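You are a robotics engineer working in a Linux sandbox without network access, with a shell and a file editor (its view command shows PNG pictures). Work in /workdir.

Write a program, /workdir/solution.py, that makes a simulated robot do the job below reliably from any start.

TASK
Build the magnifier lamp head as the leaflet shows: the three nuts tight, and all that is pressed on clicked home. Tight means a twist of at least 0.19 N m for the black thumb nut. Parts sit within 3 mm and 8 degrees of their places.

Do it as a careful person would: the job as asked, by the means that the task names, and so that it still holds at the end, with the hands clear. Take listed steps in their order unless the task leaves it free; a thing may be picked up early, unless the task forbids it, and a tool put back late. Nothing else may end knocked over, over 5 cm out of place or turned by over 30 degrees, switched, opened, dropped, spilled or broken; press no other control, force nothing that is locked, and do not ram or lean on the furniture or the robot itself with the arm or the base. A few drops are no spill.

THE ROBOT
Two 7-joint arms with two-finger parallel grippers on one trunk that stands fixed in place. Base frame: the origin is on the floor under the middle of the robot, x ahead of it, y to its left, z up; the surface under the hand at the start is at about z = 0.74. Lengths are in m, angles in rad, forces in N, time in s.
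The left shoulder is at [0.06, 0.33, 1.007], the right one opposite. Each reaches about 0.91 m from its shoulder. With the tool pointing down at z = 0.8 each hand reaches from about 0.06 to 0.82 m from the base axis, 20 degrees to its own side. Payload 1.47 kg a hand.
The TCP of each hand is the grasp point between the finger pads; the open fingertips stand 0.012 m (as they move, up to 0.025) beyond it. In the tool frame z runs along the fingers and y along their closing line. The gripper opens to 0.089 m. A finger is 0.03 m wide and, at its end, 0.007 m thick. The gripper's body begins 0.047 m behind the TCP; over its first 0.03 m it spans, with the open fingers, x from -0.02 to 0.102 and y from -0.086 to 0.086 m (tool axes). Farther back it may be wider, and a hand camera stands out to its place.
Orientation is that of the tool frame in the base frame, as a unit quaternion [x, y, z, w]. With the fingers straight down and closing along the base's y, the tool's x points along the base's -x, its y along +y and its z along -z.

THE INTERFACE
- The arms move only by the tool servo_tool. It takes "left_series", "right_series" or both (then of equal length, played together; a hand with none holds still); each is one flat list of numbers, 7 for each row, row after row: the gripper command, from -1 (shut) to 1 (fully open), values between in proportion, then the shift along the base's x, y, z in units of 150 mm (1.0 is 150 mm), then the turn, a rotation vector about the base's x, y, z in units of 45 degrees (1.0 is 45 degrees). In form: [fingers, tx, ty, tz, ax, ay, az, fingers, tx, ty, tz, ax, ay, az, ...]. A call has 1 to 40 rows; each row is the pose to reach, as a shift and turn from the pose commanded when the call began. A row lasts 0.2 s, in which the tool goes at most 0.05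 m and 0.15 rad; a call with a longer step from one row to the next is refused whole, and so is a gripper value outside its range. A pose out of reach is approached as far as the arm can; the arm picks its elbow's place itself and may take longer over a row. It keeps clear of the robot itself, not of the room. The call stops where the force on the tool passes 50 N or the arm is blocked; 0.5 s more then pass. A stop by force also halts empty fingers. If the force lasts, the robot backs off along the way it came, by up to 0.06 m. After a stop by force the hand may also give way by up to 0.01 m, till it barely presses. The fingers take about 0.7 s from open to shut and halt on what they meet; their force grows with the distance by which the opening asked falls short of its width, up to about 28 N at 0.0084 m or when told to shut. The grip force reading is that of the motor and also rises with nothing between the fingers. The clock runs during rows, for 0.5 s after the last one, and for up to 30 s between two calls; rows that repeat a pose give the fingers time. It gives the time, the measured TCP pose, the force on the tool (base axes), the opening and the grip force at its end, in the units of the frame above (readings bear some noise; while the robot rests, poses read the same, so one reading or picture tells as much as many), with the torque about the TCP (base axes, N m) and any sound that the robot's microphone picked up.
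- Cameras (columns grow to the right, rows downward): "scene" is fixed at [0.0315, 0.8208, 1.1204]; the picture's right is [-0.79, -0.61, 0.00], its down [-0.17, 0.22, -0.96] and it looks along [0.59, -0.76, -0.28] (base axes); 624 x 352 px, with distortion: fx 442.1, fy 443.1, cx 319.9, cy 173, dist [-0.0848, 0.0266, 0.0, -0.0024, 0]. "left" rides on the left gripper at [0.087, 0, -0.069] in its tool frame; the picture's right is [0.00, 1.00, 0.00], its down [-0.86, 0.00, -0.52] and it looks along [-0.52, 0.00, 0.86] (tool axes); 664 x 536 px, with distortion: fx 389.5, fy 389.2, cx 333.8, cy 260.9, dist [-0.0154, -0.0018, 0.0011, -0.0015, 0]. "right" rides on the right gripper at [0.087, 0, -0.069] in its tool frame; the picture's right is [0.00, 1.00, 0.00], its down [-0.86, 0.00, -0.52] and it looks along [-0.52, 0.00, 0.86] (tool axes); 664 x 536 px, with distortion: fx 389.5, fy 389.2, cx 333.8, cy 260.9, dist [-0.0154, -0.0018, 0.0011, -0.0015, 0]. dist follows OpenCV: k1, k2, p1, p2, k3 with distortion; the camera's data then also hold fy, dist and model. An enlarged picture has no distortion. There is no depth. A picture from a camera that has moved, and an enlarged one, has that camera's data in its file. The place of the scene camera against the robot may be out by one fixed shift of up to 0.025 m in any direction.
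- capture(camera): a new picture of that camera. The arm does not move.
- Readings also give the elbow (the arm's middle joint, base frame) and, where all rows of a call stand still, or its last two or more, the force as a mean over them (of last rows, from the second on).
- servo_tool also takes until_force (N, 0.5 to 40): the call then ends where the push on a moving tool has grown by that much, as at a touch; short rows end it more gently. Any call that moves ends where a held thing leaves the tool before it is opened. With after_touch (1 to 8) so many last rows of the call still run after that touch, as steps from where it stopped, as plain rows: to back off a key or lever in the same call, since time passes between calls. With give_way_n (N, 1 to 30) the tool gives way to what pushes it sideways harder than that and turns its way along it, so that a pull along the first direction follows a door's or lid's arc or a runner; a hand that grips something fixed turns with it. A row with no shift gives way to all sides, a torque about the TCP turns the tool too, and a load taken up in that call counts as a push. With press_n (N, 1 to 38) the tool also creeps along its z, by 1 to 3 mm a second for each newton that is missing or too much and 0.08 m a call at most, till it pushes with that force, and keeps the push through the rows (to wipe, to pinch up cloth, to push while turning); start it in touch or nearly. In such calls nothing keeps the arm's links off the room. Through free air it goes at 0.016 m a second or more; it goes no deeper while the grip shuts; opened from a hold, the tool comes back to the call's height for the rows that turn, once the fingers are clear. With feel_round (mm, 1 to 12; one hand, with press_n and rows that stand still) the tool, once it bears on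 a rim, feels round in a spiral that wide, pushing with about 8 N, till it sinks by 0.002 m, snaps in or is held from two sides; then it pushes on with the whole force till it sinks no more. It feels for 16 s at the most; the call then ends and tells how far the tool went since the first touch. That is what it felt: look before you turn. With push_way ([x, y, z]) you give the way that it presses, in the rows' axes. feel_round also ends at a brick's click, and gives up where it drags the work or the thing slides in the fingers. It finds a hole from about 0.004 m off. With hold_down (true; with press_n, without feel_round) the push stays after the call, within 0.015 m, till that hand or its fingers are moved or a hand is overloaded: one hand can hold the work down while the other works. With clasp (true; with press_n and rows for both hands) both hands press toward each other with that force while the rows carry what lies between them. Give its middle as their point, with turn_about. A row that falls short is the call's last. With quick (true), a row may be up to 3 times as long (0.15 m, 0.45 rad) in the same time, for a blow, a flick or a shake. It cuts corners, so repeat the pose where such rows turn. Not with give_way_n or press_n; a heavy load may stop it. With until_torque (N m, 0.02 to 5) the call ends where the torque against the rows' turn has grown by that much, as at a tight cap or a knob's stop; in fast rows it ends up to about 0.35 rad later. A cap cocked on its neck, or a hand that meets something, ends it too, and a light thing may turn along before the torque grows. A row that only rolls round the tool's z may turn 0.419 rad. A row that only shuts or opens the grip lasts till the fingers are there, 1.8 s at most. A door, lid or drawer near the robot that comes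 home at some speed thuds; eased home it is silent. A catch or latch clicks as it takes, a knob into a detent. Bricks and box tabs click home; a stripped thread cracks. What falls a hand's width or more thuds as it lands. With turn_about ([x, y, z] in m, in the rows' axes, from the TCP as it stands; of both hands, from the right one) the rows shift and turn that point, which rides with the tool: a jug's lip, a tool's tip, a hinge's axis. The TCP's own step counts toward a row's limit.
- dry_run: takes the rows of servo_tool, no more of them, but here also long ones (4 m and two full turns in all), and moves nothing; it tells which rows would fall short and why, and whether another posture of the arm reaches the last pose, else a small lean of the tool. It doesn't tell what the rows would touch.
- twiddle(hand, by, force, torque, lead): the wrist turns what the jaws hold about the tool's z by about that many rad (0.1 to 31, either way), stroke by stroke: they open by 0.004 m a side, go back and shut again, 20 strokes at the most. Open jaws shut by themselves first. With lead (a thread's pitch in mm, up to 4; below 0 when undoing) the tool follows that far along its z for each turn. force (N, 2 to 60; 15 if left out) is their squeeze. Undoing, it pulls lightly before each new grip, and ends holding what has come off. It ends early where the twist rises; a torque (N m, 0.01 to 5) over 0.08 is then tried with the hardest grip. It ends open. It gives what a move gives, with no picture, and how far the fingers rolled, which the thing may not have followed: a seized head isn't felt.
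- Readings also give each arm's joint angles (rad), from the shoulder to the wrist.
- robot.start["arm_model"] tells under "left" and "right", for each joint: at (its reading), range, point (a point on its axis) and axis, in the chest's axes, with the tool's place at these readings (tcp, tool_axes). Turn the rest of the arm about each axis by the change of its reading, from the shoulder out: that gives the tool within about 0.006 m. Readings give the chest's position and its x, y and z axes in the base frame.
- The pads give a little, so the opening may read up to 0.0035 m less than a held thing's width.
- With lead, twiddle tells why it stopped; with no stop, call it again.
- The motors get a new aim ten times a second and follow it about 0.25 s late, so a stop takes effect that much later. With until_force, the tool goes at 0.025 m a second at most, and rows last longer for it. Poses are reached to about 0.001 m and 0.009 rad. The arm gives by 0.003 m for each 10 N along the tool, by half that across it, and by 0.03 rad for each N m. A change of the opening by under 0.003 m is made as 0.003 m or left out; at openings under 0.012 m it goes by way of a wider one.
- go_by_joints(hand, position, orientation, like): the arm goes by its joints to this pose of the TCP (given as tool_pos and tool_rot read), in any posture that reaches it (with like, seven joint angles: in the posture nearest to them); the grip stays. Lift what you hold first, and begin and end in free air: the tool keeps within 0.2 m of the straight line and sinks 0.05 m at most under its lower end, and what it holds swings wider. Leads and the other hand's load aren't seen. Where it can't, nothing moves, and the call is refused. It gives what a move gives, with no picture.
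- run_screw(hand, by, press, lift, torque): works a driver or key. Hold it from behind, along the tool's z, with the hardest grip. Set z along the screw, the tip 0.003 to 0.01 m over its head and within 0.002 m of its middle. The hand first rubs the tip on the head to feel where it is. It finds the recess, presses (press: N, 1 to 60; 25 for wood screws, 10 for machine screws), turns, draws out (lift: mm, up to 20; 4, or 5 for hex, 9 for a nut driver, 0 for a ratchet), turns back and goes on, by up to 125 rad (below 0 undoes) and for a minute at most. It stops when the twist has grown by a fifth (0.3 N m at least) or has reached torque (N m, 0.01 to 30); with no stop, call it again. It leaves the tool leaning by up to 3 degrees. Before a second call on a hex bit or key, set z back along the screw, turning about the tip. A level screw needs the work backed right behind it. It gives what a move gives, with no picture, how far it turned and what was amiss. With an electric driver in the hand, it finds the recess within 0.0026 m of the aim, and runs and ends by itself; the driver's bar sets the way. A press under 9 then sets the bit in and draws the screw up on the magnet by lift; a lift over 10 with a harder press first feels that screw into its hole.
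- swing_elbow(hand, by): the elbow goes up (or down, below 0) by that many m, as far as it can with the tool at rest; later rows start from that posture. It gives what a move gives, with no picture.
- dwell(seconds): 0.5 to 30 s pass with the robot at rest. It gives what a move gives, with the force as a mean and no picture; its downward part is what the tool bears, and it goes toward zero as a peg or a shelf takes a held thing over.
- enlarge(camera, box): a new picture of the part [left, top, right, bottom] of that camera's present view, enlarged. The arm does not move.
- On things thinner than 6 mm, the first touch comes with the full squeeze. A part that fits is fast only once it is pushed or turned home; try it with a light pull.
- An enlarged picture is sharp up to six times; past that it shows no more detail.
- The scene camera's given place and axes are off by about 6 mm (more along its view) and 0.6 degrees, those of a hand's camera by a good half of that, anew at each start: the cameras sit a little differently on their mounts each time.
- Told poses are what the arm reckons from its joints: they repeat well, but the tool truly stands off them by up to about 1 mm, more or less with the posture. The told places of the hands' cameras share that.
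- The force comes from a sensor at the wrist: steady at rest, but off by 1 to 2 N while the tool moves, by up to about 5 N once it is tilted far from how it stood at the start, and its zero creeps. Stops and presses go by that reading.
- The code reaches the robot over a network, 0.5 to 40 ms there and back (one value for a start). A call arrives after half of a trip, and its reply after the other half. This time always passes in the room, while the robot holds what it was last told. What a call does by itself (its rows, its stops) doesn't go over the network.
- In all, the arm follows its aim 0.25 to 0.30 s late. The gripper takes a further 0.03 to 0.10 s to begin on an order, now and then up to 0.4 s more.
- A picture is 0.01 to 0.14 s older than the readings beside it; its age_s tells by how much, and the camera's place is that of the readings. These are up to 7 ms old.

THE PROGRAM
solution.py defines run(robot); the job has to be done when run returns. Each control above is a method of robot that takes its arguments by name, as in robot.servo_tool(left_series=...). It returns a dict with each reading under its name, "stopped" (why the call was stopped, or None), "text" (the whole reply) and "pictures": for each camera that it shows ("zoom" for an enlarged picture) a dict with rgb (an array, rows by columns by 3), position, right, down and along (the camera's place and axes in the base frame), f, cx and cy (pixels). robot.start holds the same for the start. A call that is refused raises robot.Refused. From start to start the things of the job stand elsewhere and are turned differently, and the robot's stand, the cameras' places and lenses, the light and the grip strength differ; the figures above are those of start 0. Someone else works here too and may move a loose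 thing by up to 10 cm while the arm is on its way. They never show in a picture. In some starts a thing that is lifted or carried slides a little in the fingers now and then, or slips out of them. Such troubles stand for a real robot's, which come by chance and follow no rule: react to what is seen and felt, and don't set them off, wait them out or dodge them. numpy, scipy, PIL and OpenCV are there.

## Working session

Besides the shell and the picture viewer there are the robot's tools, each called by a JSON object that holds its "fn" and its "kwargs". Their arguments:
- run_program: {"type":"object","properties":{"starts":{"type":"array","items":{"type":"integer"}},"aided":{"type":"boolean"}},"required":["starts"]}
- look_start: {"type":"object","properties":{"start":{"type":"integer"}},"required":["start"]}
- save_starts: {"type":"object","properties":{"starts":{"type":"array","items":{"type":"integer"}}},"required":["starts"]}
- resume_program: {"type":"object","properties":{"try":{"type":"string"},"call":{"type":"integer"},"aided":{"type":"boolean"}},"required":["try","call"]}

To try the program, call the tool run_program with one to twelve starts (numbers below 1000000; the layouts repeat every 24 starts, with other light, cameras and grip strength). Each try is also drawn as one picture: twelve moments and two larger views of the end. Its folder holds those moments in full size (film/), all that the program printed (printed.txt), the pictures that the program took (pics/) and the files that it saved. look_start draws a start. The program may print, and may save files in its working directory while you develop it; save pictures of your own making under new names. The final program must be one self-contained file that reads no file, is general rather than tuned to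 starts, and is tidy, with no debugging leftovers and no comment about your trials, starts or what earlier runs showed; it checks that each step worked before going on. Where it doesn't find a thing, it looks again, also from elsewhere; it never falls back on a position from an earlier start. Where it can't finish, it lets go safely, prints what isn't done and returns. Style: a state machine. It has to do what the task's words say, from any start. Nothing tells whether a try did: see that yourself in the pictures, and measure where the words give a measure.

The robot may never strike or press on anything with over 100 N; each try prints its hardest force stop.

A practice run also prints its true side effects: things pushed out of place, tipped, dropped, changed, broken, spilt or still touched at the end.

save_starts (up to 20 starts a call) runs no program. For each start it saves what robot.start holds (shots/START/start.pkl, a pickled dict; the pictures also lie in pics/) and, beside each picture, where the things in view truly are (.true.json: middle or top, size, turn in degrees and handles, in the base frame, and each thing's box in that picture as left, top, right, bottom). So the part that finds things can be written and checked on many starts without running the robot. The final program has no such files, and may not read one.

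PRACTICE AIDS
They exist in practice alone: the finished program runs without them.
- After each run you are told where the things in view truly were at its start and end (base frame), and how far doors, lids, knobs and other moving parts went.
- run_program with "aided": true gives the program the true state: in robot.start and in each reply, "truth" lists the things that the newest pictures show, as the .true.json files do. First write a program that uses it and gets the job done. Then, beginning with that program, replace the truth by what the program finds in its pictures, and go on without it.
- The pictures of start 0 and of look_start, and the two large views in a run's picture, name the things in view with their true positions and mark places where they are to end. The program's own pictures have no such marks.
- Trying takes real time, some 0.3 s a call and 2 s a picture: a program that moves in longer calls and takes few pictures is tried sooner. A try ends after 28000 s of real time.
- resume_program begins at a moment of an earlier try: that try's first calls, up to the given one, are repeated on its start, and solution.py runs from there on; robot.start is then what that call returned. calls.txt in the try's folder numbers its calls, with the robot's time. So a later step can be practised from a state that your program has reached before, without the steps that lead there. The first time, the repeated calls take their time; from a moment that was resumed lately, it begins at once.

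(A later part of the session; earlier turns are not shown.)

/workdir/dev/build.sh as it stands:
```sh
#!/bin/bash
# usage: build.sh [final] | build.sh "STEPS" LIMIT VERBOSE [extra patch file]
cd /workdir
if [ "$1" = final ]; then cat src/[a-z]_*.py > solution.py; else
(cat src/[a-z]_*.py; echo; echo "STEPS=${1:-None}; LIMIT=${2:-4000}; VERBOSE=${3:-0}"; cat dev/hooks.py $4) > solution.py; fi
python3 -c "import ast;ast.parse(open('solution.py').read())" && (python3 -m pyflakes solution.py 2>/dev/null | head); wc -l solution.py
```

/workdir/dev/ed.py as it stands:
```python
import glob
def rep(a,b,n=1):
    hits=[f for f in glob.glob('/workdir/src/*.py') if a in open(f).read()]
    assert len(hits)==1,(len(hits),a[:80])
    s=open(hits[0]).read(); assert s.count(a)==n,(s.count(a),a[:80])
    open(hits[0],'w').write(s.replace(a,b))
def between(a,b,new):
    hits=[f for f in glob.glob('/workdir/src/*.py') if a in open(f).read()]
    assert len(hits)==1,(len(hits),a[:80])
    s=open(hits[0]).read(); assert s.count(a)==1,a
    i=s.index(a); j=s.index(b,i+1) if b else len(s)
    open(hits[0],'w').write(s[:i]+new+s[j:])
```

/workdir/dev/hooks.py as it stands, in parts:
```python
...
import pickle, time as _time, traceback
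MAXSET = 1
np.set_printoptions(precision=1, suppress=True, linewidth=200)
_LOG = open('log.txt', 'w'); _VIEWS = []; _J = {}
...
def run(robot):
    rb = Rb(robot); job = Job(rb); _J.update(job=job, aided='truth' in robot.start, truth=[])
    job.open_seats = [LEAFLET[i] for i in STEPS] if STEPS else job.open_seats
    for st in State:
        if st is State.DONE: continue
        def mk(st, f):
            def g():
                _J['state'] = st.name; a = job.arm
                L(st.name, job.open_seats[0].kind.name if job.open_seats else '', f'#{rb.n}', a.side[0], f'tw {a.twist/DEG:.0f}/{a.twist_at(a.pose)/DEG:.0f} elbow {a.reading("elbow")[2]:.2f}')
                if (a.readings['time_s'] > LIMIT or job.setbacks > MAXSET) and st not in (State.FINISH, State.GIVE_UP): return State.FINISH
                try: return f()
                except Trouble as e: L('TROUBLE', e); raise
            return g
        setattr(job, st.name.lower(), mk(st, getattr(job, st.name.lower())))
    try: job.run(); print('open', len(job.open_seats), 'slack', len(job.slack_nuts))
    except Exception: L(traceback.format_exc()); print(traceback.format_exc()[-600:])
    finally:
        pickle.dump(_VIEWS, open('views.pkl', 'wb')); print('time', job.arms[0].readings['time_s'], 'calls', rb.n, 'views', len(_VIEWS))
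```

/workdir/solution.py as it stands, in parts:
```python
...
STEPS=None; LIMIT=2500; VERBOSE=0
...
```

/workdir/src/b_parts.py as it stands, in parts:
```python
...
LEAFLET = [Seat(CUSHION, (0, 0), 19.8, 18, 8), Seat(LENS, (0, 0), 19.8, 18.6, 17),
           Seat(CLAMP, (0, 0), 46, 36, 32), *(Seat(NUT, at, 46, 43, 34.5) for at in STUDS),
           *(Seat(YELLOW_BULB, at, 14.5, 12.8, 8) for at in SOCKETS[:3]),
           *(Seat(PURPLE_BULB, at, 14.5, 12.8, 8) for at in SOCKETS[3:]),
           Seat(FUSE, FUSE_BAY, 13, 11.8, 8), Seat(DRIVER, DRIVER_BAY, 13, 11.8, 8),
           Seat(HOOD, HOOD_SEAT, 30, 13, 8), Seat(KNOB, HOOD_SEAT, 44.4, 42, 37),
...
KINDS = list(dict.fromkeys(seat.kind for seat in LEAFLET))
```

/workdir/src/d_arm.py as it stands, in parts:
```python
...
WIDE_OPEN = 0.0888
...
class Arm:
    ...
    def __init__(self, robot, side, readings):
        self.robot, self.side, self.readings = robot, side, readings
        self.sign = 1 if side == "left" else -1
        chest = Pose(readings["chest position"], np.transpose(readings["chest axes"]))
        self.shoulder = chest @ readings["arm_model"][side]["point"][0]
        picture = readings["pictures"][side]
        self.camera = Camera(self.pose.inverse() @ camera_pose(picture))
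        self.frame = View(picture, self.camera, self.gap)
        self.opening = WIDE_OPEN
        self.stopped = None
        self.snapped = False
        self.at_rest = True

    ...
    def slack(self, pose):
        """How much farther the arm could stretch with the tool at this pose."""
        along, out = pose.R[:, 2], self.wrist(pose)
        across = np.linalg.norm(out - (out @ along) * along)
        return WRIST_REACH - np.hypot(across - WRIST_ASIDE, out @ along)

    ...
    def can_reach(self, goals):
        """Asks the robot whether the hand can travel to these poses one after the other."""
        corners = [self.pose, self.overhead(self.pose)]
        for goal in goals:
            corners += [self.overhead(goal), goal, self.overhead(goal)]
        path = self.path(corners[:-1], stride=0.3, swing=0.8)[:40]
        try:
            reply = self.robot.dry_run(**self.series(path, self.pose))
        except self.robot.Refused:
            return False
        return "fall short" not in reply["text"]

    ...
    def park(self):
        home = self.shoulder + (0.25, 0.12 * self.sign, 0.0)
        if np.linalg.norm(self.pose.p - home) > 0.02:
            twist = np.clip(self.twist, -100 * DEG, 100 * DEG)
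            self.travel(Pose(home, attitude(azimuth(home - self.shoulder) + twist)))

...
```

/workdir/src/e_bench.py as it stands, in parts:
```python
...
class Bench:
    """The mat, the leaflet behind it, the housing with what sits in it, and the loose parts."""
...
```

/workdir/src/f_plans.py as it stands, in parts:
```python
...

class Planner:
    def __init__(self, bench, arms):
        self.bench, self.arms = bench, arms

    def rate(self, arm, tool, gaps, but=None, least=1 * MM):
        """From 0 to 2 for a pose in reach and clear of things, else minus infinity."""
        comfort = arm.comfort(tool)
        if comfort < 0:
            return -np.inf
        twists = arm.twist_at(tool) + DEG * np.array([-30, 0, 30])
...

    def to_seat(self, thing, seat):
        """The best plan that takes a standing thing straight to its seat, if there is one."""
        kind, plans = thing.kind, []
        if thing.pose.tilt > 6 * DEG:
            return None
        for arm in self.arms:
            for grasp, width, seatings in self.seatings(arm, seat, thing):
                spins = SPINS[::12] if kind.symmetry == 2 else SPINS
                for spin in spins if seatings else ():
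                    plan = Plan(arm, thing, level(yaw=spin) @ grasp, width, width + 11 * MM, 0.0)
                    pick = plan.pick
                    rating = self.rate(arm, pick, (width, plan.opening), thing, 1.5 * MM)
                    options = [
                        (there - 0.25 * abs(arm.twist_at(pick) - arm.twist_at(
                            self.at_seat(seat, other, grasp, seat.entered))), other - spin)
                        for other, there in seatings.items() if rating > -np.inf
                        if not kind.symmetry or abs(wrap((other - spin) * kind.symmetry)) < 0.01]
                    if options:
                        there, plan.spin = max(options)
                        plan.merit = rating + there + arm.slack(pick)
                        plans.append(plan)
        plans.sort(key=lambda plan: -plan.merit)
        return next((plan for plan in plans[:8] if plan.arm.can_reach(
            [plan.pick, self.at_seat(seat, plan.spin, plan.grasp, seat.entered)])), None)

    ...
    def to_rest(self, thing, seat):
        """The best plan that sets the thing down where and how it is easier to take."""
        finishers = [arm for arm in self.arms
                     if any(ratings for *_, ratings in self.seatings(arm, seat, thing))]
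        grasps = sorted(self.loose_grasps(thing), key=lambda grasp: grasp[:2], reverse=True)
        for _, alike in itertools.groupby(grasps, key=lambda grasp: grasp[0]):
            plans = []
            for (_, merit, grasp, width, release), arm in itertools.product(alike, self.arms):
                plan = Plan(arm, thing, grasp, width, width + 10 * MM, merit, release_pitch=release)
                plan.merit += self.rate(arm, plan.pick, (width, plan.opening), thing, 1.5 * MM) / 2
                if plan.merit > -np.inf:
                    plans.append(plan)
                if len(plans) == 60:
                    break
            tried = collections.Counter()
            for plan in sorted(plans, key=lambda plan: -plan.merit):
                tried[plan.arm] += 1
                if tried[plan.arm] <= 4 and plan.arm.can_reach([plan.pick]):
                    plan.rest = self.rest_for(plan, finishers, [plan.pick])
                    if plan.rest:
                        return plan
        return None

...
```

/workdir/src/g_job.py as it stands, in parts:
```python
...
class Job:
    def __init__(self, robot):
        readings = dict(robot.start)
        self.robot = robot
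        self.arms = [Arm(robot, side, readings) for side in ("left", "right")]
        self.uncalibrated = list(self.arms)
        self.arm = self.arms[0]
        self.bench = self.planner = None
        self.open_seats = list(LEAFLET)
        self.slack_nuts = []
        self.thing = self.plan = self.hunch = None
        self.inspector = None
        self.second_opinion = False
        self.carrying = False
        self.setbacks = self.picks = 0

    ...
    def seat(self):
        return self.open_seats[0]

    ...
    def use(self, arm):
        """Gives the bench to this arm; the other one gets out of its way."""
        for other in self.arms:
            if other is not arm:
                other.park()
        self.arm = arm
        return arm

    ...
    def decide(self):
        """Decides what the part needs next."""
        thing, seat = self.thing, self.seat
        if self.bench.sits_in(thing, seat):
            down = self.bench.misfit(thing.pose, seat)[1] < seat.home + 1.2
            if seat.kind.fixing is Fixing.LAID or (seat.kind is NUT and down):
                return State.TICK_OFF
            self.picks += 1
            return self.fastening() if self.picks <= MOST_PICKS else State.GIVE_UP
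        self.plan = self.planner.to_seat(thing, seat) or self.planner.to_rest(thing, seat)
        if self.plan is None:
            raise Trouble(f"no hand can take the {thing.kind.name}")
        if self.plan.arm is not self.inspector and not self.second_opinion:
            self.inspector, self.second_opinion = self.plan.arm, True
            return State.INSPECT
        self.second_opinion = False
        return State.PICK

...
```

```bash
cd /workdir; awk '$1>170' runs/018_start0/log.txt | grep -v "dry\|CHOOSE\|DRAW_NEAR" | cut -c1-210 | head -130
```

```text
  179.7   fit locate [33, 34, 35] 857/939 moved [-0.1 -0.3 -0.4] [ 0.   0.1 -0. ] at [606.  58. 750.]
  179.7   recognise cushion ring [33, 34, 35] (array([605.5,  58.3, 762.4]), 0.5, np.float64(0.4)) was [606.6  57.5 771.3] TRUE [605.  57. 762.] T0 y-15.0 0.3s
  179.7 DECIDE cushion ring #139 r tw -100/-115 elbow 1.15
  179.7 TICK_OFF cushion ring #139 r tw -100/-115 elbow 1.15
  179.7 INSPECT magnifier lens #139 r tw -100/-115 elbow 1.15
  183.6    swing right [0.1532, -0.2609, 1.2809] 100 None
  191.7   recognise thumb nut [36, 37, 38] None was [ 525.1 -345.   755. ] TRUE [ 567. -191.  757.] T0 y-98.0 0.0s
  202.2   fit recognise [39, 40, 41] 417/432 moved [-0.1  0.1 -0.2] [ 0.5  0.2 -0.4] at [ 526.1 -308.2  757.3]
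  202.2   recognise magnifier lens [39, 40, 41] (array([ 526.1, -308.2,  757.3]), 0.2, np.float64(0.9)) was [ 526.2 -308.2  757.5] TRUE [ 526. -309.  757.] T0 y35.0 0.1s
  202.2 DECIDE magnifier lens #162 r tw -100/-115 elbow 1.28
  202.2   plan right merit 4.27 w 7 pick [ 505.1 -273.   782.5] pitch 0 twist 24 spin 30 rest None 0.5s
  202.2 PICK magnifier lens #167 r tw -100/-115 elbow 1.28
  211.7   fit pick [42] 121/128 moved [0.1 0.1 0.2] [-0.2  0.   0.1] at [ 526.2 -308.1  757.5]
  219.3    #179 r {} [ 504.9 -273.6  861.6] F [-0.2, 0.4, 0.1] Tz 0.0 gap 0.0 stopped in row 4 (right hand): the held thing left the tool; the commanded pose is now the
  220.6 TROUBLE the right hand did not get where it was sent
  220.6 RECOVER magnifier lens #179 r tw 27/23 elbow 1.30
  220.6 CALIBRATE magnifier lens #179 r tw 27/23 elbow 1.30
  220.6 SURVEY magnifier lens #179 r tw 27/23 elbow 1.30
  233.2    swing right [0.233, -0.2019, 1.212] 56 None
  240.5    swing right [-0.0861, -0.2909, 1.2628] 61 None
  263.1   stock [43, 44, 45, 46, 47, 48, 49, 50] magnif(522,-301) clamp (731,-132) neck h(769,138) diffus(680,312) thumb (468,-18) thumb (473,192) thumb (566,-192) thumb (486,-312) thumb (453,-265) thumb (524,-
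  263.1 INSPECT magnifier lens #211 l tw 6/0 elbow 1.23
  288.3   fit locate [52, 53, 54] 835/893 moved [ 0.1 -0.1  0.2] [-0.1  0.1  0. ] at [605.8  57.3 750.3]
  288.3   recognise magnifier lens [52, 53, 54] None was [605.8  57.4 774.6] TRUE [ 522. -302.  757.] T0 y35.0 0.2s
  288.3 INSPECT magnifier lens #221 l tw -101/-115 elbow 1.21
  301.4   recognise thumb nut [55, 56, 57] None was [ 486.1 -312.   755. ] TRUE [ 567. -191.  757.] T0 y-98.0 0.0s
  310.3   fit recognise [58, 59, 60] 405/432 moved [-0.1  0.3  0.1] [ 0.1 -0.3 -0. ] at [ 521.6 -300.7  757.5]
  310.3   recognise magnifier lens [58, 59, 60] (array([ 521.6, -300.7,  757.5]), 0.1, np.float64(-2.2)) was [ 521.7 -300.9  757.3] TRUE [ 522. -302.  757.] T0 y35.0 0.1s
  310.3 DECIDE magnifier lens #243 r tw -114/-115 elbow 1.29
  310.3   plan right merit 4.27 w 7 pick [ 502.5 -264.4  782.6] pitch 0 twist 19 spin 30 rest None 0.5s
  310.3 PICK magnifier lens #244 r tw -114/-115 elbow 1.29
  319.8   fit pick [61] 120/128 moved [ 0.  -0.1  0.2] [-0.1  0.1 -0.1] at [ 521.6 -300.7  757.6]
  331.9 ALIGN magnifier lens #260 r tw 19/20 elbow 1.29
  335.2   fit locate [62] 279/288 moved [ 0.2  0.9 -0.3] [ 0. -0.  0.] at [606.   58.2 750. ]
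  339.0   fit see_hold [63] 93/105 moved [ 0.8  0.7 -0.4] [-0.2 -0.  -0. ] at [606.5  59.6 785.2]
  339.0   fit locate [64] 216/218 moved [ 0.2 -0.2 -0.1] [ 0. -0.  0.] at [606.1  58.1 749.9]
  339.0 INSERT magnifier lens #267 r tw 12/21 elbow 1.17
  341.2    #270 r {'until_force': 3} [570.   77.8 800.2] F [-0.1, 0.0, 0.4] Tz -0.01 gap 0.0067 stopped in row 6 (right hand): TOUCHe now l
  344.1   touch 3 [570.   77.8 800.2] [-0.2  0.1  0.6] height 17.7
  345.0 INSPECT magnifier lens #272 r tw 12/21 elbow 1.17
  356.2   fit locate [65, 66, 67] 844/908 moved [-0.3 -0.1  0.2] [-0.   0.1 -0. ] at [605.8  57.9 750.1]
  356.2   recognise magnifier lens [65, 66, 67] (array([605.4,  58.3, 774.4]), 0.1, np.float64(0.0)) was [606.3  57.3 775.1] TRUE [606.  57. 774.] T0 y68.0 0.1s
  356.2 DECIDE magnifier lens #283 r tw -113/-115 elbow 1.17
  356.2 TICK_OFF magnifier lens #283 r tw -113/-115 elbow 1.17
  356.2 INSPECT clamp ring #283 r tw -113/-115 elbow 1.17
  365.5   fit recognise [68, 69, 70] 625/630 moved [0.  0.  0.2] [ 0.  -0.1  0. ] at [ 731.  -132.1  756.7]
  365.5   recognise clamp ring [68, 69, 70] (array([ 731. , -132.1,  756.7]), 0.1, np.float64(0.0)) was [ 731.  -132.1  756.5] TRUE [ 741. -133.  756.] T0 y-90.0 0.1s
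  365.5 DECIDE clamp ring #293 r tw 106/115 elbow 1.12
  365.5   plan right merit 3.98 w 6 pick [ 691.8 -142.6  780.1] pitch 0 twist 89 spin 0.0 rest None 0.5s
  365.5 PICK clamp ring #294 r tw 106/115 elbow 1.12
  372.3   fit pick [71] 188/194 moved [-0.  0.  0.] [0. 0. 0.] at [ 731.  -132.   756.7]
  381.5 ALIGN clamp ring #306 r tw 78/88 elbow 1.17
  384.2   fit locate [72] 337/359 moved [ 0.2 -0.1 -0.1] [0. 0. 0.] at [606.   57.9 750.1]
  387.0   fit see_hold [73] 130/141 moved [ 0.2  0.5 -0.2] [ 0.1  0.3 -1.2] at [605.8  58.2 810.4]
  387.0   fit locate [74] 267/273 moved [-0.1  0.  -0. ] [ 0. -0.  0.] at [605.9  58.  750. ]
  387.0 INSERT clamp ring #313 r tw 56/68 elbow 1.19
  394.5    #322 r {'until_force': 3} [566.4  47.8 812. ] F [-0.1, 0.3, 0.6] Tz 0.0 gap 0.006 stopped in row 13 (right hand): TOUCHe now 
  398.9   touch 3 [566.4  47.7 812. ] [-0.2  0.   0.3] height 32.7
  399.8 INSPECT clamp ring #324 r tw 55/67 elbow 1.18
  409.9   fit locate [75, 76, 77] 1179/1249 moved [ 0.2 -0.1  0.1] [ 0.1  0.  -0. ] at [606.   57.9 750.2]
  409.9   recognise clamp ring [75, 76, 77] (array([605.6,  58.4, 788.7]), 0.1, np.float64(0.2)) was [606.3  58.1 789. ] TRUE [616.  57. 788.] T0 y-90.0 0.4s
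  409.9 DECIDE clamp ring #334 r tw -112/-115 elbow 1.17
  409.9 TICK_OFF clamp ring #334 r tw -112/-115 elbow 1.17
  409.9 INSPECT thumb nut #334 r tw -112/-115 elbow 1.17
  419.4   recognise thumb nut [78, 79, 80] (array([467.1, -18.1, 747. ]), 0.2, np.float64(0.8)) was [468.1 -18.  755. ] TRUE [467. -19. 747.] T0 y45.0 0.5s
  419.4 DECIDE thumb nut #344 r tw 106/115 elbow 1.27
  419.4   plan None 0.2s
  419.4   plan right merit 2.79 w 24 pick [467.1 -18.1 768.9] pitch 0 twist -37 spin None rest (array([512.2, -87.5, 778.9]), 0, -43) 1.1s
  419.4 PICK thumb nut #349 r tw 106/115 elbow 1.27
  430.9   fit pick [81] 95/95 moved [-0.   0.   0.1] [ 0.  0. -0.] at [467.  -18.1 747. ]
  440.1 SET_DOWN thumb nut #361 r tw -39/-37 elbow 1.28
  445.6    #364 r {'until_force': 2.5} [512.4 -86.6 778.6] F [-0.1, 0.2, 0.6] Tz -0.01 gap 0.0244 stopped in row 9 (right hand): TOUCHe now l
  448.9   touch 2.5 [512.4 -86.6 778.6] [-0.3  0.   0.7] 
  452.0 INSPECT thumb nut #368 r tw -44/-43 elbow 1.28
  461.5   recognise thumb nut [82, 83, 84] (array([512.6, -85.7, 757. ]), 0.3, np.float64(3.0)) was [512.4 -86.6 757. ] TRUE [513. -87. 757.] T0 y28.0 0.5s
  461.5 DECIDE thumb nut #378 r tw 106/115 elbow 1.27
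  461.5   plan None 0.5s
  461.5   plan right merit 2.80 w 24 pick [512.6 -85.7 779. ] pitch 0 twist 65 spin None rest (array([512.2, -87.5, 778.9]), 0, 62) 1.1s
  461.5 PICK thumb nut #388 r tw 106/115 elbow 1.27
  470.9   fit pick [85] 91/95 moved [ 0.2  0.2 -0. ] [ 0.1  0.  -0. ] at [512.9 -85.5 757. ]
  481.8 SET_DOWN thumb nut #402 r tw 59/64 elbow 1.27
  486.9    #405 r {'until_force': 2.5} [512.6 -87.3 779.2] F [0.0, 0.0, 0.7] Tz 0.0 gap 0.0236 stopped in row 9 (right hand): TOUCHe now l
  490.2   touch 2.5 [512.6 -87.3 779.2] [-0.6 -0.2  0.7] 
  493.7 INSPECT thumb nut #409 r tw 56/62 elbow 1.27
  502.8   recognise thumb nut [86, 87, 88] (array([512.6, -86.9, 757. ]), 0.2, np.float64(0.3)) was [512.5 -87.  756.9] TRUE [513. -88. 757.] T0 y18.0 0.5s
  502.8 DECIDE thumb nut #419 r tw -114/-115 elbow 1.27
  502.8   plan None 0.5s
  502.8   plan right merit 2.80 w 24 pick [512.6 -86.9 778.9] pitch 0 twist 62 spin None rest (array([512.2, -87.5, 778.9]), 0, 62) 1.0s
  502.8 PICK thumb nut #429 r tw -114/-115 elbow 1.27
  515.3   fit pick [89] 92/95 moved [ 0.  -0.1  0. ] [-0.  0.  0.] at [512.7 -87.  757. ]
  528.0 SET_DOWN thumb nut #446 r tw 57/62 elbow 1.27
  533.1    #449 r {'until_force': 2.5} [512.2 -87.5 778.5] F [0.0, 0.2, 0.6] Tz 0.0 gap 0.0236 stopped in row 9 (right hand): TOUCHe now l
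  536.4   touch 2.5 [512.1 -87.5 778.5] [-0.3 -0.1  0.5] 
  539.7 INSPECT thumb nut #453 r tw 57/62 elbow 1.27
  548.8   recognise thumb nut [90, 91, 92] (array([512. , -87.4, 756.9]), 0.3, np.float64(2.5)) was [512.2 -87.8 756.9] TRUE [512. -88. 757.] T0 y18.0 0.5s
  548.8 DECIDE thumb nut #463 r tw -113/-115 elbow 1.27
  548.8   plan None 0.4s
  548.8   plan right merit 2.80 w 24 pick [512.  -87.4 778.8] pitch 0 twist 64 spin None rest (array([512.2, -87.5, 778.9]), 0, 62) 1.0s
  548.8 PICK thumb nut #473 r tw -113/-115 elbow 1.27
  561.2   fit pick [93] 95/95 moved [-0.  -0.2  0.1] [-0.   0.   0.1] at [512.  -87.6 757. ]
  570.2 SET_DOWN thumb nut #486 r tw 60/64 elbow 1.27
  575.3    #489 r {'until_force': 2.5} [512.2 -87.9 778.9] F [-0.2, 0.2, 0.2] Tz -0.01 gap 0.024 stopped in row 9 (right hand): TOUCHe now l
  578.5   touch 2.5 [512.2 -88.  778.9] [-0.4  0.   0.5] 
  581.8 INSPECT thumb nut #493 r tw 57/62 elbow 1.28
  590.6   recognise thumb nut [94, 95, 96] (array([512.2, -87.9, 756.9]), 0.2, np.float64(0.0)) was [512.2 -87.9 756.8] TRUE [512. -89. 757.] T0 y15.0 0.5s
  590.6 DECIDE thumb nut #503 r tw -112/-114 elbow 1.27
  590.6   plan None 0.5s
  590.6   plan right merit 2.80 w 24 pick [512.2 -87.9 778.8] pitch 0 twist 62 spin None rest (array([512.2, -87.5, 778.9]), 0, 62) 1.0s
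  590.6 PICK thumb nut #513 r tw -112/-114 elbow 1.27
  603.2   fit pick [97] 95/95 moved [-0.1  0.2  0.1] [-0.  0.  0.] at [512.1 -87.6 757. ]
  626.4 SET_DOWN thumb nut #542 r tw 58/61 elbow 1.28
  631.6    #545 r {'until_force': 2.5} [512.7 -87.5 779.3] F [-0.4, 0.0, 0.8] Tz -0.01 gap 0.024 stopped in row 8 (right hand): TOUCHe now l
  634.7   touch 2.5 [512.7 -87.5 779.3] [-0.3 -0.4  0.6] 
  638.0 INSPECT thumb nut #549 r tw 59/62 elbow 1.27
  647.0   recognise thumb nut [98, 99, 100] (array([512.2, -87.8, 757.1]), 0.2, np.float64(0.8)) was [512.6 -87.7 757. ] TRUE [512. -89. 757.] T0 y16.0 0.5s
  647.0 DECIDE thumb nut #559 r tw -112/-115 elbow 1.27
  647.0   plan None 0.4s
  647.0   plan right merit 2.80 w 24 pick [512.2 -87.8 779. ] pitch 0 twist 63 spin None rest (array([512.2, -87.5, 778.9]), 0, 62) 1.0s
  647.0 PICK thumb nut #569 r tw -112/-115 elbow 1.27
  659.5   fit pick [101] 95/95 moved [-0.2  0.2  0.1] [-0.   0.  -0.1] at [512.  -87.6 757.1]
  670.5 SET_DOWN thumb nut #584 r tw 60/62 elbow 1.28
  675.8    #587 r {'until_force': 2.5} [512.4 -87.4 779. ] F [-0.4, 0.2, 0.5] Tz -0.01 gap 0.024 stopped in row 8 (right hand): TOUCHe now l
  678.9   touch 2.5 [512.4 -87.3 779. ] [-0.4  0.   0.2] 
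  682.2 INSPECT thumb nut #591 r tw 59/62 elbow 1.28
  691.2   recognise thumb nut [102, 103, 104] (array([512.3, -86.9, 757. ]), 0.3, np.float64(2.3)) was [512.5 -87.1 756.9] TRUE [512. -88. 757.] T0 y16.0 0.5s
  691.2 DECIDE thumb nut #601 r tw -111/-115 elbow 1.27
  691.2   plan None 0.4s
  691.2   plan right merit 2.80 w 24 pick [512.3 -86.9 778.9] pitch 0 twist 64 spin None rest (array([512.2, -87.5, 778.9]), 0, 62) 1.0s
  691.2 PICK thumb nut #611 r tw -111/-115 elbow 1.27
  703.7   fit pick [105] 95/95 moved [-0.  -0.1  0.1] [-0.   0.  -0.1] at [512.2 -87.  757.1]
```

```bash
cd /workdir; awk '$1>455 && $1<465' runs/018_start0/log.txt | cut -c1-210 | head -20; awk '$1>205 && $1<221' runs/018_start0/log.txt | cut -c1-210; grep -n "" runs/018_start0/calls.txt | sed -n '172,182p' | cut -c1-250
```

```text
  461.5   recognise thumb nut [82, 83, 84] (array([512.6, -85.7, 757. ]), 0.3, np.float64(3.0)) was [512.4 -86.6 757. ] TRUE [513. -87. 757.] T0 y28.0 0.5s
  461.5 DECIDE thumb nut #378 r tw 106/115 elbow 1.27
  461.5    dry left row 3, 4, 5, 6, 7 (row 3: the arm would meet the other arm; short by 0.091 m and 0
  461.5    dry left row 4, 5, 6, 7 (row 4: the arm would meet the other arm; short by 0.094 m and 0.26
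  461.5    dry left row 4, 5, 6, 7 (row 4: the arm would meet the other arm; short by 0.095 m and 0.29
  461.5    dry left row 4, 5, 6, 7 (row 4: the arm would meet the other arm; short by 0.095 m and 0.33
  461.5    dry left row 4, 5, 6, 7 (row 4: the arm would meet the other arm; short by 0.092 m and 0.36
  461.5    dry left row 3, 4, 5, 6 (row 3: the arm would meet the other arm; short by 0.089 m and 0.19
  461.5    dry left row 3, 4, 5, 6 (row 3: the arm would meet the other arm; short by 0.088 m and 0.15
  461.5    dry left row 3, 4, 5, 6 (row 3: the arm would meet the other arm; short by 0.083 m and 0.10
  461.5   plan None 0.5s
  461.5   plan right merit 2.80 w 24 pick [512.6 -85.7 779. ] pitch 0 twist 65 spin None rest (array([512.2, -87.5, 778.9]), 0, 62) 1.1s
  461.5 PICK thumb nut #388 r tw 106/115 elbow 1.27
  211.7   fit pick [42] 121/128 moved [0.1 0.1 0.2] [-0.2  0.   0.1] at [ 526.2 -308.1  757.5]
  219.3    #179 r {} [ 504.9 -273.6  861.6] F [-0.2, 0.4, 0.1] Tz 0.0 gap 0.0 stopped in row 4 (right hand): the held thing left the tool; the commanded pose is now the
  220.6 TROUBLE the right hand did not get where it was sent
  220.6 RECOVER magnifier lens #179 r tw 27/23 elbow 1.30
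  220.6 CALIBRATE magnifier lens #179 r tw 27/23 elbow 1.30
  220.6 SURVEY magnifier lens #179 r tw 27/23 elbow 1.30
172:172 211.7 s enlarge
173:173 213.0 s servo_tool
174:174 214.0 s dwell
175:175 216.4 s servo_tool
176:176 217.4 s dwell
177:177 218.3 s servo_tool
178:178 219.3 s dwell
179:179 220.6 s servo_tool
180:180 223.5 s servo_tool
181:181 224.5 s dwell
182:182 224.5 s enlarge
```

```bash
cd /workdir; cat > /tmp/e.py <<'E'
exec(open('/workdir/dev/ed.py').read())
rep('''        """Asks the robot whether the hand can travel to these poses one after the other."""
''','''        """Asks the robot whether the hand can travel to these poses one after the other."""
        self.partner.park()
''')
rep('''        self.opening = WIDE_OPEN
        self.stopped = None
''','''        self.partner = None
        self.opening = WIDE_OPEN
        self.stopped = None
''')
rep('''        self.uncalibrated = list(self.arms)
''','''        self.arms[0].partner, self.arms[1].partner = self.arms[::-1]
        self.uncalibrated = list(self.arms)
''')
rep('''        for other in self.arms:
            if other is not arm:
                other.park()
        self.arm = arm
''','''        arm.partner.park()
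        self.arm = arm
''')
rep('''    def to_seat(self, thing, seat):
''','''    def to_seat(self, thing, seat, favourite):
''')
rep('''                        plan.merit = rating + there + arm.slack(pick)
                        plans.append(plan)
        plans.sort(key=lambda plan: -plan.merit)
        return next((plan for plan in plans[:8] if plan.arm.can_reach(
''','''                        plan.merit = rating + there + arm.slack(pick) + 0.7 * (arm is favourite)
                        plans.append(plan)
        return next((plan for plan in shortlist(plans) if plan.arm.can_reach(
''')
rep('''            tried = collections.Counter()
            for plan in sorted(plans, key=lambda plan: -plan.merit):
                tried[plan.arm] += 1
                if tried[plan.arm] <= 4 and plan.arm.can_reach([plan.pick]):
''','''            for plan in shortlist(plans):
                if plan.arm.can_reach([plan.pick]):
''')
rep('''class Planner:
''','''def shortlist(plans):
    """The best few plans of each arm, best first."""
    tried = collections.Counter()
    for plan in sorted(plans, key=lambda plan: -plan.merit):
        tried[plan.arm] += 1
        if tried[plan.arm] <= 6:
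            yield plan


class Planner:
''')
rep("self.plan = self.planner.to_seat(thing, seat) or self.planner.to_rest(thing, seat)",
"""self.plan = (self.planner.to_seat(thing, seat, self.inspector)
                     or self.planner.to_rest(thing, seat))""")
E
python3 /tmp/e.py; ls shots | tr '\n' ' '; python3 - <<'E'
import pickle,glob
T={tuple(pickle.load(open(f,'rb'))['left_tool_pos']):int(f.split('/')[-2]) for f in glob.glob('/workdir/shots/*/start.pkl')}
s=open('/workdir/dev/hooks.py').read()
s=s.replace("MAXSET = 1","MAXSET = 1\nSTARTS = %r"%{tuple(round(float(x),3) for x in k):v for k,v in T.items()})
s=s.replace("""    job.open_seats = [LEAFLET[i] for i in STEPS] if STEPS else job.open_seats""","""    start = STARTS[min(STARTS, key=lambda k: np.linalg.norm(np.subtract(k, robot.start['left_tool_pos'])))]
    steps = STEPS.get(start) if isinstance(STEPS, dict) else STEPS
    if steps:
        job.open_seats = [LEAFLET[i] for i in steps]
        _ts = Bench.take_stock
        Bench.take_stock = lambda s, views, kinds, margin: _ts(s, views, [k for k in KINDS if any(seat.kind is k and seat not in s.seated for seat in LEAFLET)], margin)""")
open('/workdir/dev/hooks.py','w').write(s); print(len(T))
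E
dev/build.sh "{2:[6,7,8,9,10,11],4:[12,13,14,15,16]}" 2500 0
```

```text
0 1 10 11 12 13 14 15 16 17 18 19 2 24 25 3 4 5 6 7 8 9 22
2260 solution.py
```

{"fn": "run_program", "kwargs": {"starts": [0,2,4], "aided": true}}

```text
start 0: the program ran to its end; ended at 633 s after 512 calls; force stops 0; side effects: lamp nut2 is still touched; picture: runs/019_start0/film.png
truly, at the start (base frame, m): cushion ring middle [0.712, -0.314, 0.754], turned -44.0 degrees; magnifier lens middle [0.526, -0.309, 0.757], turned 35.0 degrees; clamp ring middle [0.741, -0.133, 0.756], turned -90.0 degrees; black thumb nut middle [0.473, 0.191, 0.752], turned 92.0 degrees; black thumb nut middle [0.467, -0.019, 0.747], turned 45.0 degrees; black thumb nut middle [0.567, -0.191, 0.757], turned -98.0 degrees; yellow bulb unit middle [0.539, 0.197, 0.759], turned -90.0 degrees; yellow bulb unit middle [0.626, 0.469, 0.749], turned -40.0 degrees; yellow bulb unit middle [0.502, 0.287, 0.759], turned 111.0 degrees; purple bulb unit middle [0.489, 0.345, 0.759], turned -44.0 degrees; purple bulb unit middle [0.509, 0.425, 0.759], turned 92.0 degrees; purple bulb unit middle [0.552, 0.475, 0.749], turned -154.0 degrees; lamp driver middle [0.612, -0.116, 0.76], turned 119.0 degrees; red plug-in fuse middle [0.669, -0.23, 0.755], turned -161.0 degrees; neck hood middle [0.769, 0.137, 0.768], turned -90.0 degrees; dimmer knob middle [0.769, -0.021, 0.758], turned -90.0 degrees
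truly, at the end (base frame, m): magnifier lens middle [0.606, 0.058, 0.774], turned 67.0 degrees; clamp ring middle [0.616, 0.058, 0.788], turned -90.0 degrees; black thumb nut middle [0.473, 0.191, 0.752], turned 92.0 degrees; black thumb nut middle [0.666, 0.057, 0.792], turned -107.0 degrees; black thumb nut middle [0.31, -0.45, 0.984], turned -140.0 degrees; yellow bulb unit middle [0.539, 0.197, 0.759], turned -90.0 degrees; yellow bulb unit middle [0.626, 0.469, 0.749], turned -40.0 degrees; yellow bulb unit middle [0.502, 0.287, 0.759], turned 111.0 degrees; purple bulb unit middle [0.489, 0.345, 0.759], turned -44.0 degrees; purple bulb unit middle [0.509, 0.425, 0.759], turned 92.0 degrees; purple bulb unit middle [0.552, 0.475, 0.749], turned -154.0 degrees; lamp driver middle [0.612, -0.116, 0.76], turned 119.0 degrees; red plug-in fuse middle [0.669, -0.23, 0.755], turned -161.0 degrees; neck hood middle [0.769, 0.137, 0.768], turned -90.0 degrees; dimmer knob middle [0.769, -0.021, 0.758], turned -90.0 degrees; diffuser ring middle [0.68, 0.312, 0.759], turned 175.0 degrees
RUN_DOWN: the fingers do not hold the nut
INSPECT: the thumb nut is not where it was
ALIGN: the thumb nut sits badly in the fingers
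open 13 slack 1
time 633.3 calls 512 views 101

start 2: the program ran to its end; ended at 516 s after 447 calls; force stops 0; side effects: lamp yellow2 is still touched; picture: runs/019_start2/film.png
truly, at the start (base frame, m): cushion ring middle [0.746, -0.273, 0.754], turned -90.0 degrees; magnifier lens middle [0.601, -0.279, 0.757], turned 58.0 degrees; clamp ring middle [0.741, -0.133, 0.756], turned -90.0 degrees; black thumb nut middle [0.471, -0.248, 0.752], turned -90.0 degrees; black thumb nut middle [0.531, -0.143, 0.757], turned -90.0 degrees; black thumb nut middle [0.502, -0.185, 0.757], turned -54.0 degrees; yellow bulb unit middle [0.567, 0.191, 0.759], turned -72.0 degrees; yellow bulb unit middle [0.495, 0.474, 0.749], turned 31.0 degrees; yellow bulb unit middle [0.468, 0.436, 0.749], turned 89.0 degrees; purple bulb unit middle [0.466, 0.089, 0.749], turned 167.0 degrees; purple bulb unit middle [0.537, 0.467, 0.749], turned 92.0 degrees; purple bulb unit middle [0.521, 0.388, 0.759], turned 19.0 degrees; lamp driver middle [0.828, -0.268, 0.756], turned 121.0 degrees; red plug-in fuse middle [0.498, -0.301, 0.755], turned 154.0 degrees; neck hood middle [0.769, 0.137, 0.768], turned -90.0 degrees; dimmer knob middle [0.769, -0.021, 0.758], turned -90.0 degrees
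truly, at the end (base frame, m): cushion ring middle [0.746, -0.273, 0.754], turned -90.0 degrees; magnifier lens middle [0.601, -0.279, 0.757], turned 58.0 degrees; clamp ring middle [0.741, -0.133, 0.756], turned -90.0 degrees; black thumb nut middle [0.471, -0.248, 0.752], turned -90.0 degrees; black thumb nut middle [0.531, -0.143, 0.757], turned -90.0 degrees; black thumb nut middle [0.502, -0.185, 0.757], turned -54.0 degrees; yellow bulb unit middle [0.567, 0.191, 0.759], turned -72.0 degrees; yellow bulb unit middle [0.495, 0.474, 0.749], turned 31.0 degrees; yellow bulb unit middle [0.312, 0.455, 0.983], turned 16.0 degrees; purple bulb unit middle [0.466, 0.089, 0.749], turned 167.0 degrees; purple bulb unit middle [0.537, 0.467, 0.749], turned 92.0 degrees; purple bulb unit middle [0.521, 0.388, 0.759], turned 19.0 degrees; lamp driver middle [0.829, -0.268, 0.756], turned 119.0 degrees; red plug-in fuse middle [0.498, -0.301, 0.755], turned 154.0 degrees; neck hood middle [0.769, 0.137, 0.768], turned -90.0 degrees; dimmer knob middle [0.769, -0.021, 0.758], turned -90.0 degrees
DECIDE: no hand can take the yellow bulb unit
INSERT: the yellow bulb unit does not go in
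open 6 slack 0
time 516.2 calls 447 views 53

start 4: the program ran to its end; ended at 401 s after 297 calls; force stops 0; side effects: none; picture: runs/019_start4/film.png
truly, at the start (base frame, m): cushion ring middle [0.74, -0.235, 0.754], turned 90.0 degrees; magnifier lens middle [0.621, -0.223, 0.757], turned -90.0 degrees; clamp ring middle [0.741, -0.083, 0.756], turned -90.0 degrees; black thumb nut middle [0.561, -0.04, 0.757], turned -86.0 degrees; black thumb nut middle [0.569, -0.305, 0.749], turned 17.0 degrees; black thumb nut middle [0.606, -0.126, 0.757], turned -21.0 degrees; yellow bulb unit middle [0.539, 0.247, 0.759], turned -90.0 degrees; yellow bulb unit middle [0.647, 0.504, 0.759], turned -136.0 degrees; yellow bulb unit middle [0.488, 0.237, 0.759], turned 155.0 degrees; purple bulb unit middle [0.473, 0.334, 0.749], turned 47.0 degrees; purple bulb unit middle [0.496, 0.463, 0.759], turned -162.0 degrees; purple bulb unit middle [0.489, 0.375, 0.759], turned -97.0 degrees; lamp driver middle [0.466, -0.096, 0.75], turned 80.0 degrees; red plug-in fuse middle [0.537, -0.099, 0.755], turned -1.0 degrees; neck hood middle [0.769, 0.187, 0.768], turned -90.0 degrees; dimmer knob middle [0.474, 0.099, 0.752], turned -12.0 degrees
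truly, at the end (base frame, m): cushion ring middle [0.74, -0.235, 0.754], turned 90.0 degrees; magnifier lens middle [0.621, -0.223, 0.757], turned -90.0 degrees; clamp ring middle [0.741, -0.083, 0.756], turned -90.0 degrees; black thumb nut middle [0.561, -0.04, 0.757], turned -86.0 degrees; black thumb nut middle [0.569, -0.305, 0.749], turned 17.0 degrees; black thumb nut middle [0.606, -0.126, 0.757], turned -21.0 degrees; yellow bulb unit middle [0.539, 0.247, 0.759], turned -90.0 degrees; yellow bulb unit middle [0.647, 0.504, 0.759], turned -136.0 degrees; yellow bulb unit middle [0.488, 0.237, 0.759], turned 155.0 degrees; purple bulb unit middle [0.473, 0.334, 0.749], turned 47.0 degrees; purple bulb unit middle [0.496, 0.463, 0.759], turned -162.0 degrees; purple bulb unit middle [0.489, 0.375, 0.759], turned -97.0 degrees; lamp driver middle [0.466, -0.096, 0.75], turned 80.0 degrees; red plug-in fuse middle [0.769, 0.107, 0.769], turned 90.0 degrees; neck hood middle [0.769, 0.187, 0.768], turned -90.0 degrees; dimmer knob middle [0.474, 0.099, 0.752], turned -12.0 degrees
INSPECT: the fuse is not where it was
PRESS: no hand can press the fuse home
open 5 slack 0
time 401.3 calls 297 views 68
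```

```bash
cd /workdir; cat > dev/lg.sh <<'E'
#!/bin/bash
# lg.sh run from to
awk -v a=${2:-0} -v b=${3:-99999} '$1>=a && $1<=b' /workdir/runs/$1/log.txt | grep -v "CHOOSE\|DRAW_NEAR\|DECIDE\|RECOVER\|CALIBRATE\|TICK_OFF\|fit pick\|fit recognise\|stopped in row.*TOUCH" | sed 's/np.float64//g; s/array//g; s/  */ /g; s/elbow/e/' | cut -c1-${4:-190}
E
chmod +x dev/lg.sh; dev/lg.sh 019_start0 335 640
```

```text
 342.4 ALIGN thumb nut #302 l tw 45/44 e 1.27
 344.9 fit locate [66] 290/336 moved [ 0.1 -0.8 -0. ] [-0. 0. -0.] at [606. 57.2 750.1]
 347.5 fit see_hold [67] 82/90 moved [0.4 0.1 0.3] [-0.1 0.3 -0. ] at [666.4 56.4 810.8]
 347.5 fit see_hold [67] 84/90 moved [0.4 0.1 0.3] [ 0. -0.1 -0. ] at [666.4 56.4 810.8]
 347.5 fit locate [68] 271/298 moved [ 0. -0.2 -0.1] [ 0. -0. -0.] at [606. 57. 749.9]
 347.5 INSERT thumb nut #309 l tw 39/39 e 1.17
 361.4 touch 3 [665.3 57.6 822.8] [0.7 0.1 0.2] height 40.8
 362.4 RUN_DOWN thumb nut #324 l tw 38/39 e 1.17
 368.6 fit locate [69] 241/313 moved [0. 0.5 0.2] [-0. 0.1 0.1] at [606. 57.5 750.2]
 374.3 touch 3 [666.2 57.7 820. ] [ 0.5 -0.2 0.8] 
 387.0 stroke 303.3 False [666.1 57.7 823.9] [ 1.3 -0.9 -1.7] -0.02
 402.8 stroke 303.7 False [666.4 57.4 822.5] [ 1.1 -0.7 0.3] -0.02
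 416.2 stroke 303.3 False [665.7 57.8 822.2] [ 1.2 -1.6 0.5] -0.02
 429.1 stroke 303.1 False [666.3 57.6 820.3] [ 1.1 -0.4 -1.5] -0.03
 447.1 stroke 303.5 False [666.8 57.3 820.6] [ 1.3 -0.9 -1.3] -0.03
 461.4 stroke 303.6 False [665.4 57.8 820.7] [-2.4 1.4 0.6] 0.01
 469.2 TROUBLE the fingers do not hold the nut
 471.2 SURVEY thumb nut #393 l tw 142/150 e 1.17
 510.5 swing right [-0.1041, -0.348, 1.255] 73 None
 516.3 stock [70, 71, 72, 73, 74, 75, 76, 77] neck h(768,138) diffus(680,313) thumb (472,192) thumb (565,-192) thumb (453,-264) thumb (523,-16) thumb (453,-93) thumb (453,-300) thumb (538,-3
 516.3 INSPECT thumb nut #425 l tw 5/-0 e 1.23
 530.3 fit locate [79, 80, 81] 344/395 moved [ 0.1 -0. 0.1] [ 0. -0. 0.1] at [605.7 57.4 750.3]
 530.3 recognise thumb nut [79, 80, 81] (([665.7, 57.5, 792.7]), 0.2, (1.0)) was [665.6 57.5 791.6] TRUE [666. 57. 792.] T0 y-107.0 0.7s
 530.3 INSPECT thumb nut #434 l tw -102/-115 e 1.17
 540.1 recognise thumb nut [82, 83, 84] None was [472.5 192. 755. ] TRUE [473. 191. 752.] T90 y92.0 0.5s
 540.1 TROUBLE the thumb nut is not where it was
 542.5 SURVEY thumb nut #446 l tw 116/115 e 1.30
 554.0 swing left [0.2369, 0.3309, 1.246] -56 None
 585.3 swing left [0.2491, 0.2761, 1.23] 8 None
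 587.5 stock [85, 86, 87, 88, 89, 90, 91, 92] neck h(768,138) diffus(680,312) thumb (472,192) thumb (565,-192) thumb (453,-265) thumb (523,-16) thumb (538,-30) thumb (453,-301) thumb (453,-9
 587.5 INSPECT thumb nut #479 l tw 8/1 e 1.23
 603.7 recognise thumb nut [94, 95, 96] (([ 567. , -190. , 757.2]), 1.3, (-1.0)) was [ 565.5 -192. 755. ] TRUE [ 567. -191. 757.] T0 y-98.0 0.5s
 603.7 plan right merit 4.87 w 24 pick [ 567. -190. 782.1] pitch 0 twist 29 spin 30 rest None 0.6s
 603.7 PICK thumb nut #491 r tw -110/-115 e 1.27
 622.1 ALIGN thumb nut #503 r tw 27/29 e 1.27
 625.1 fit locate [98] 273/287 moved [0.2 0.9 0. ] [0. 0. 0.1] at [605.8 58.2 750.1]
 627.7 fit see_hold [99] 77/83 moved [-0.9 0.8 0.2] [0.6 0.7 0. ] at [575.5 109.9 811.8]
 627.7 fit see_hold [99] 72/86 moved [-0.4 0.5 -0.3] [ 0.4 0.6 -0. ] at [575.4 110.4 812.2]
 627.7 fit locate [100] 230/240 moved [0.1 0.1 0.2] [ 0. -0. -0.] at [605.9 58.3 750.3]
 627.7 TROUBLE the thumb nut sits badly in the fingers
 627.7 FINISH thumb nut #510 r tw 29/35 e 1.15
```

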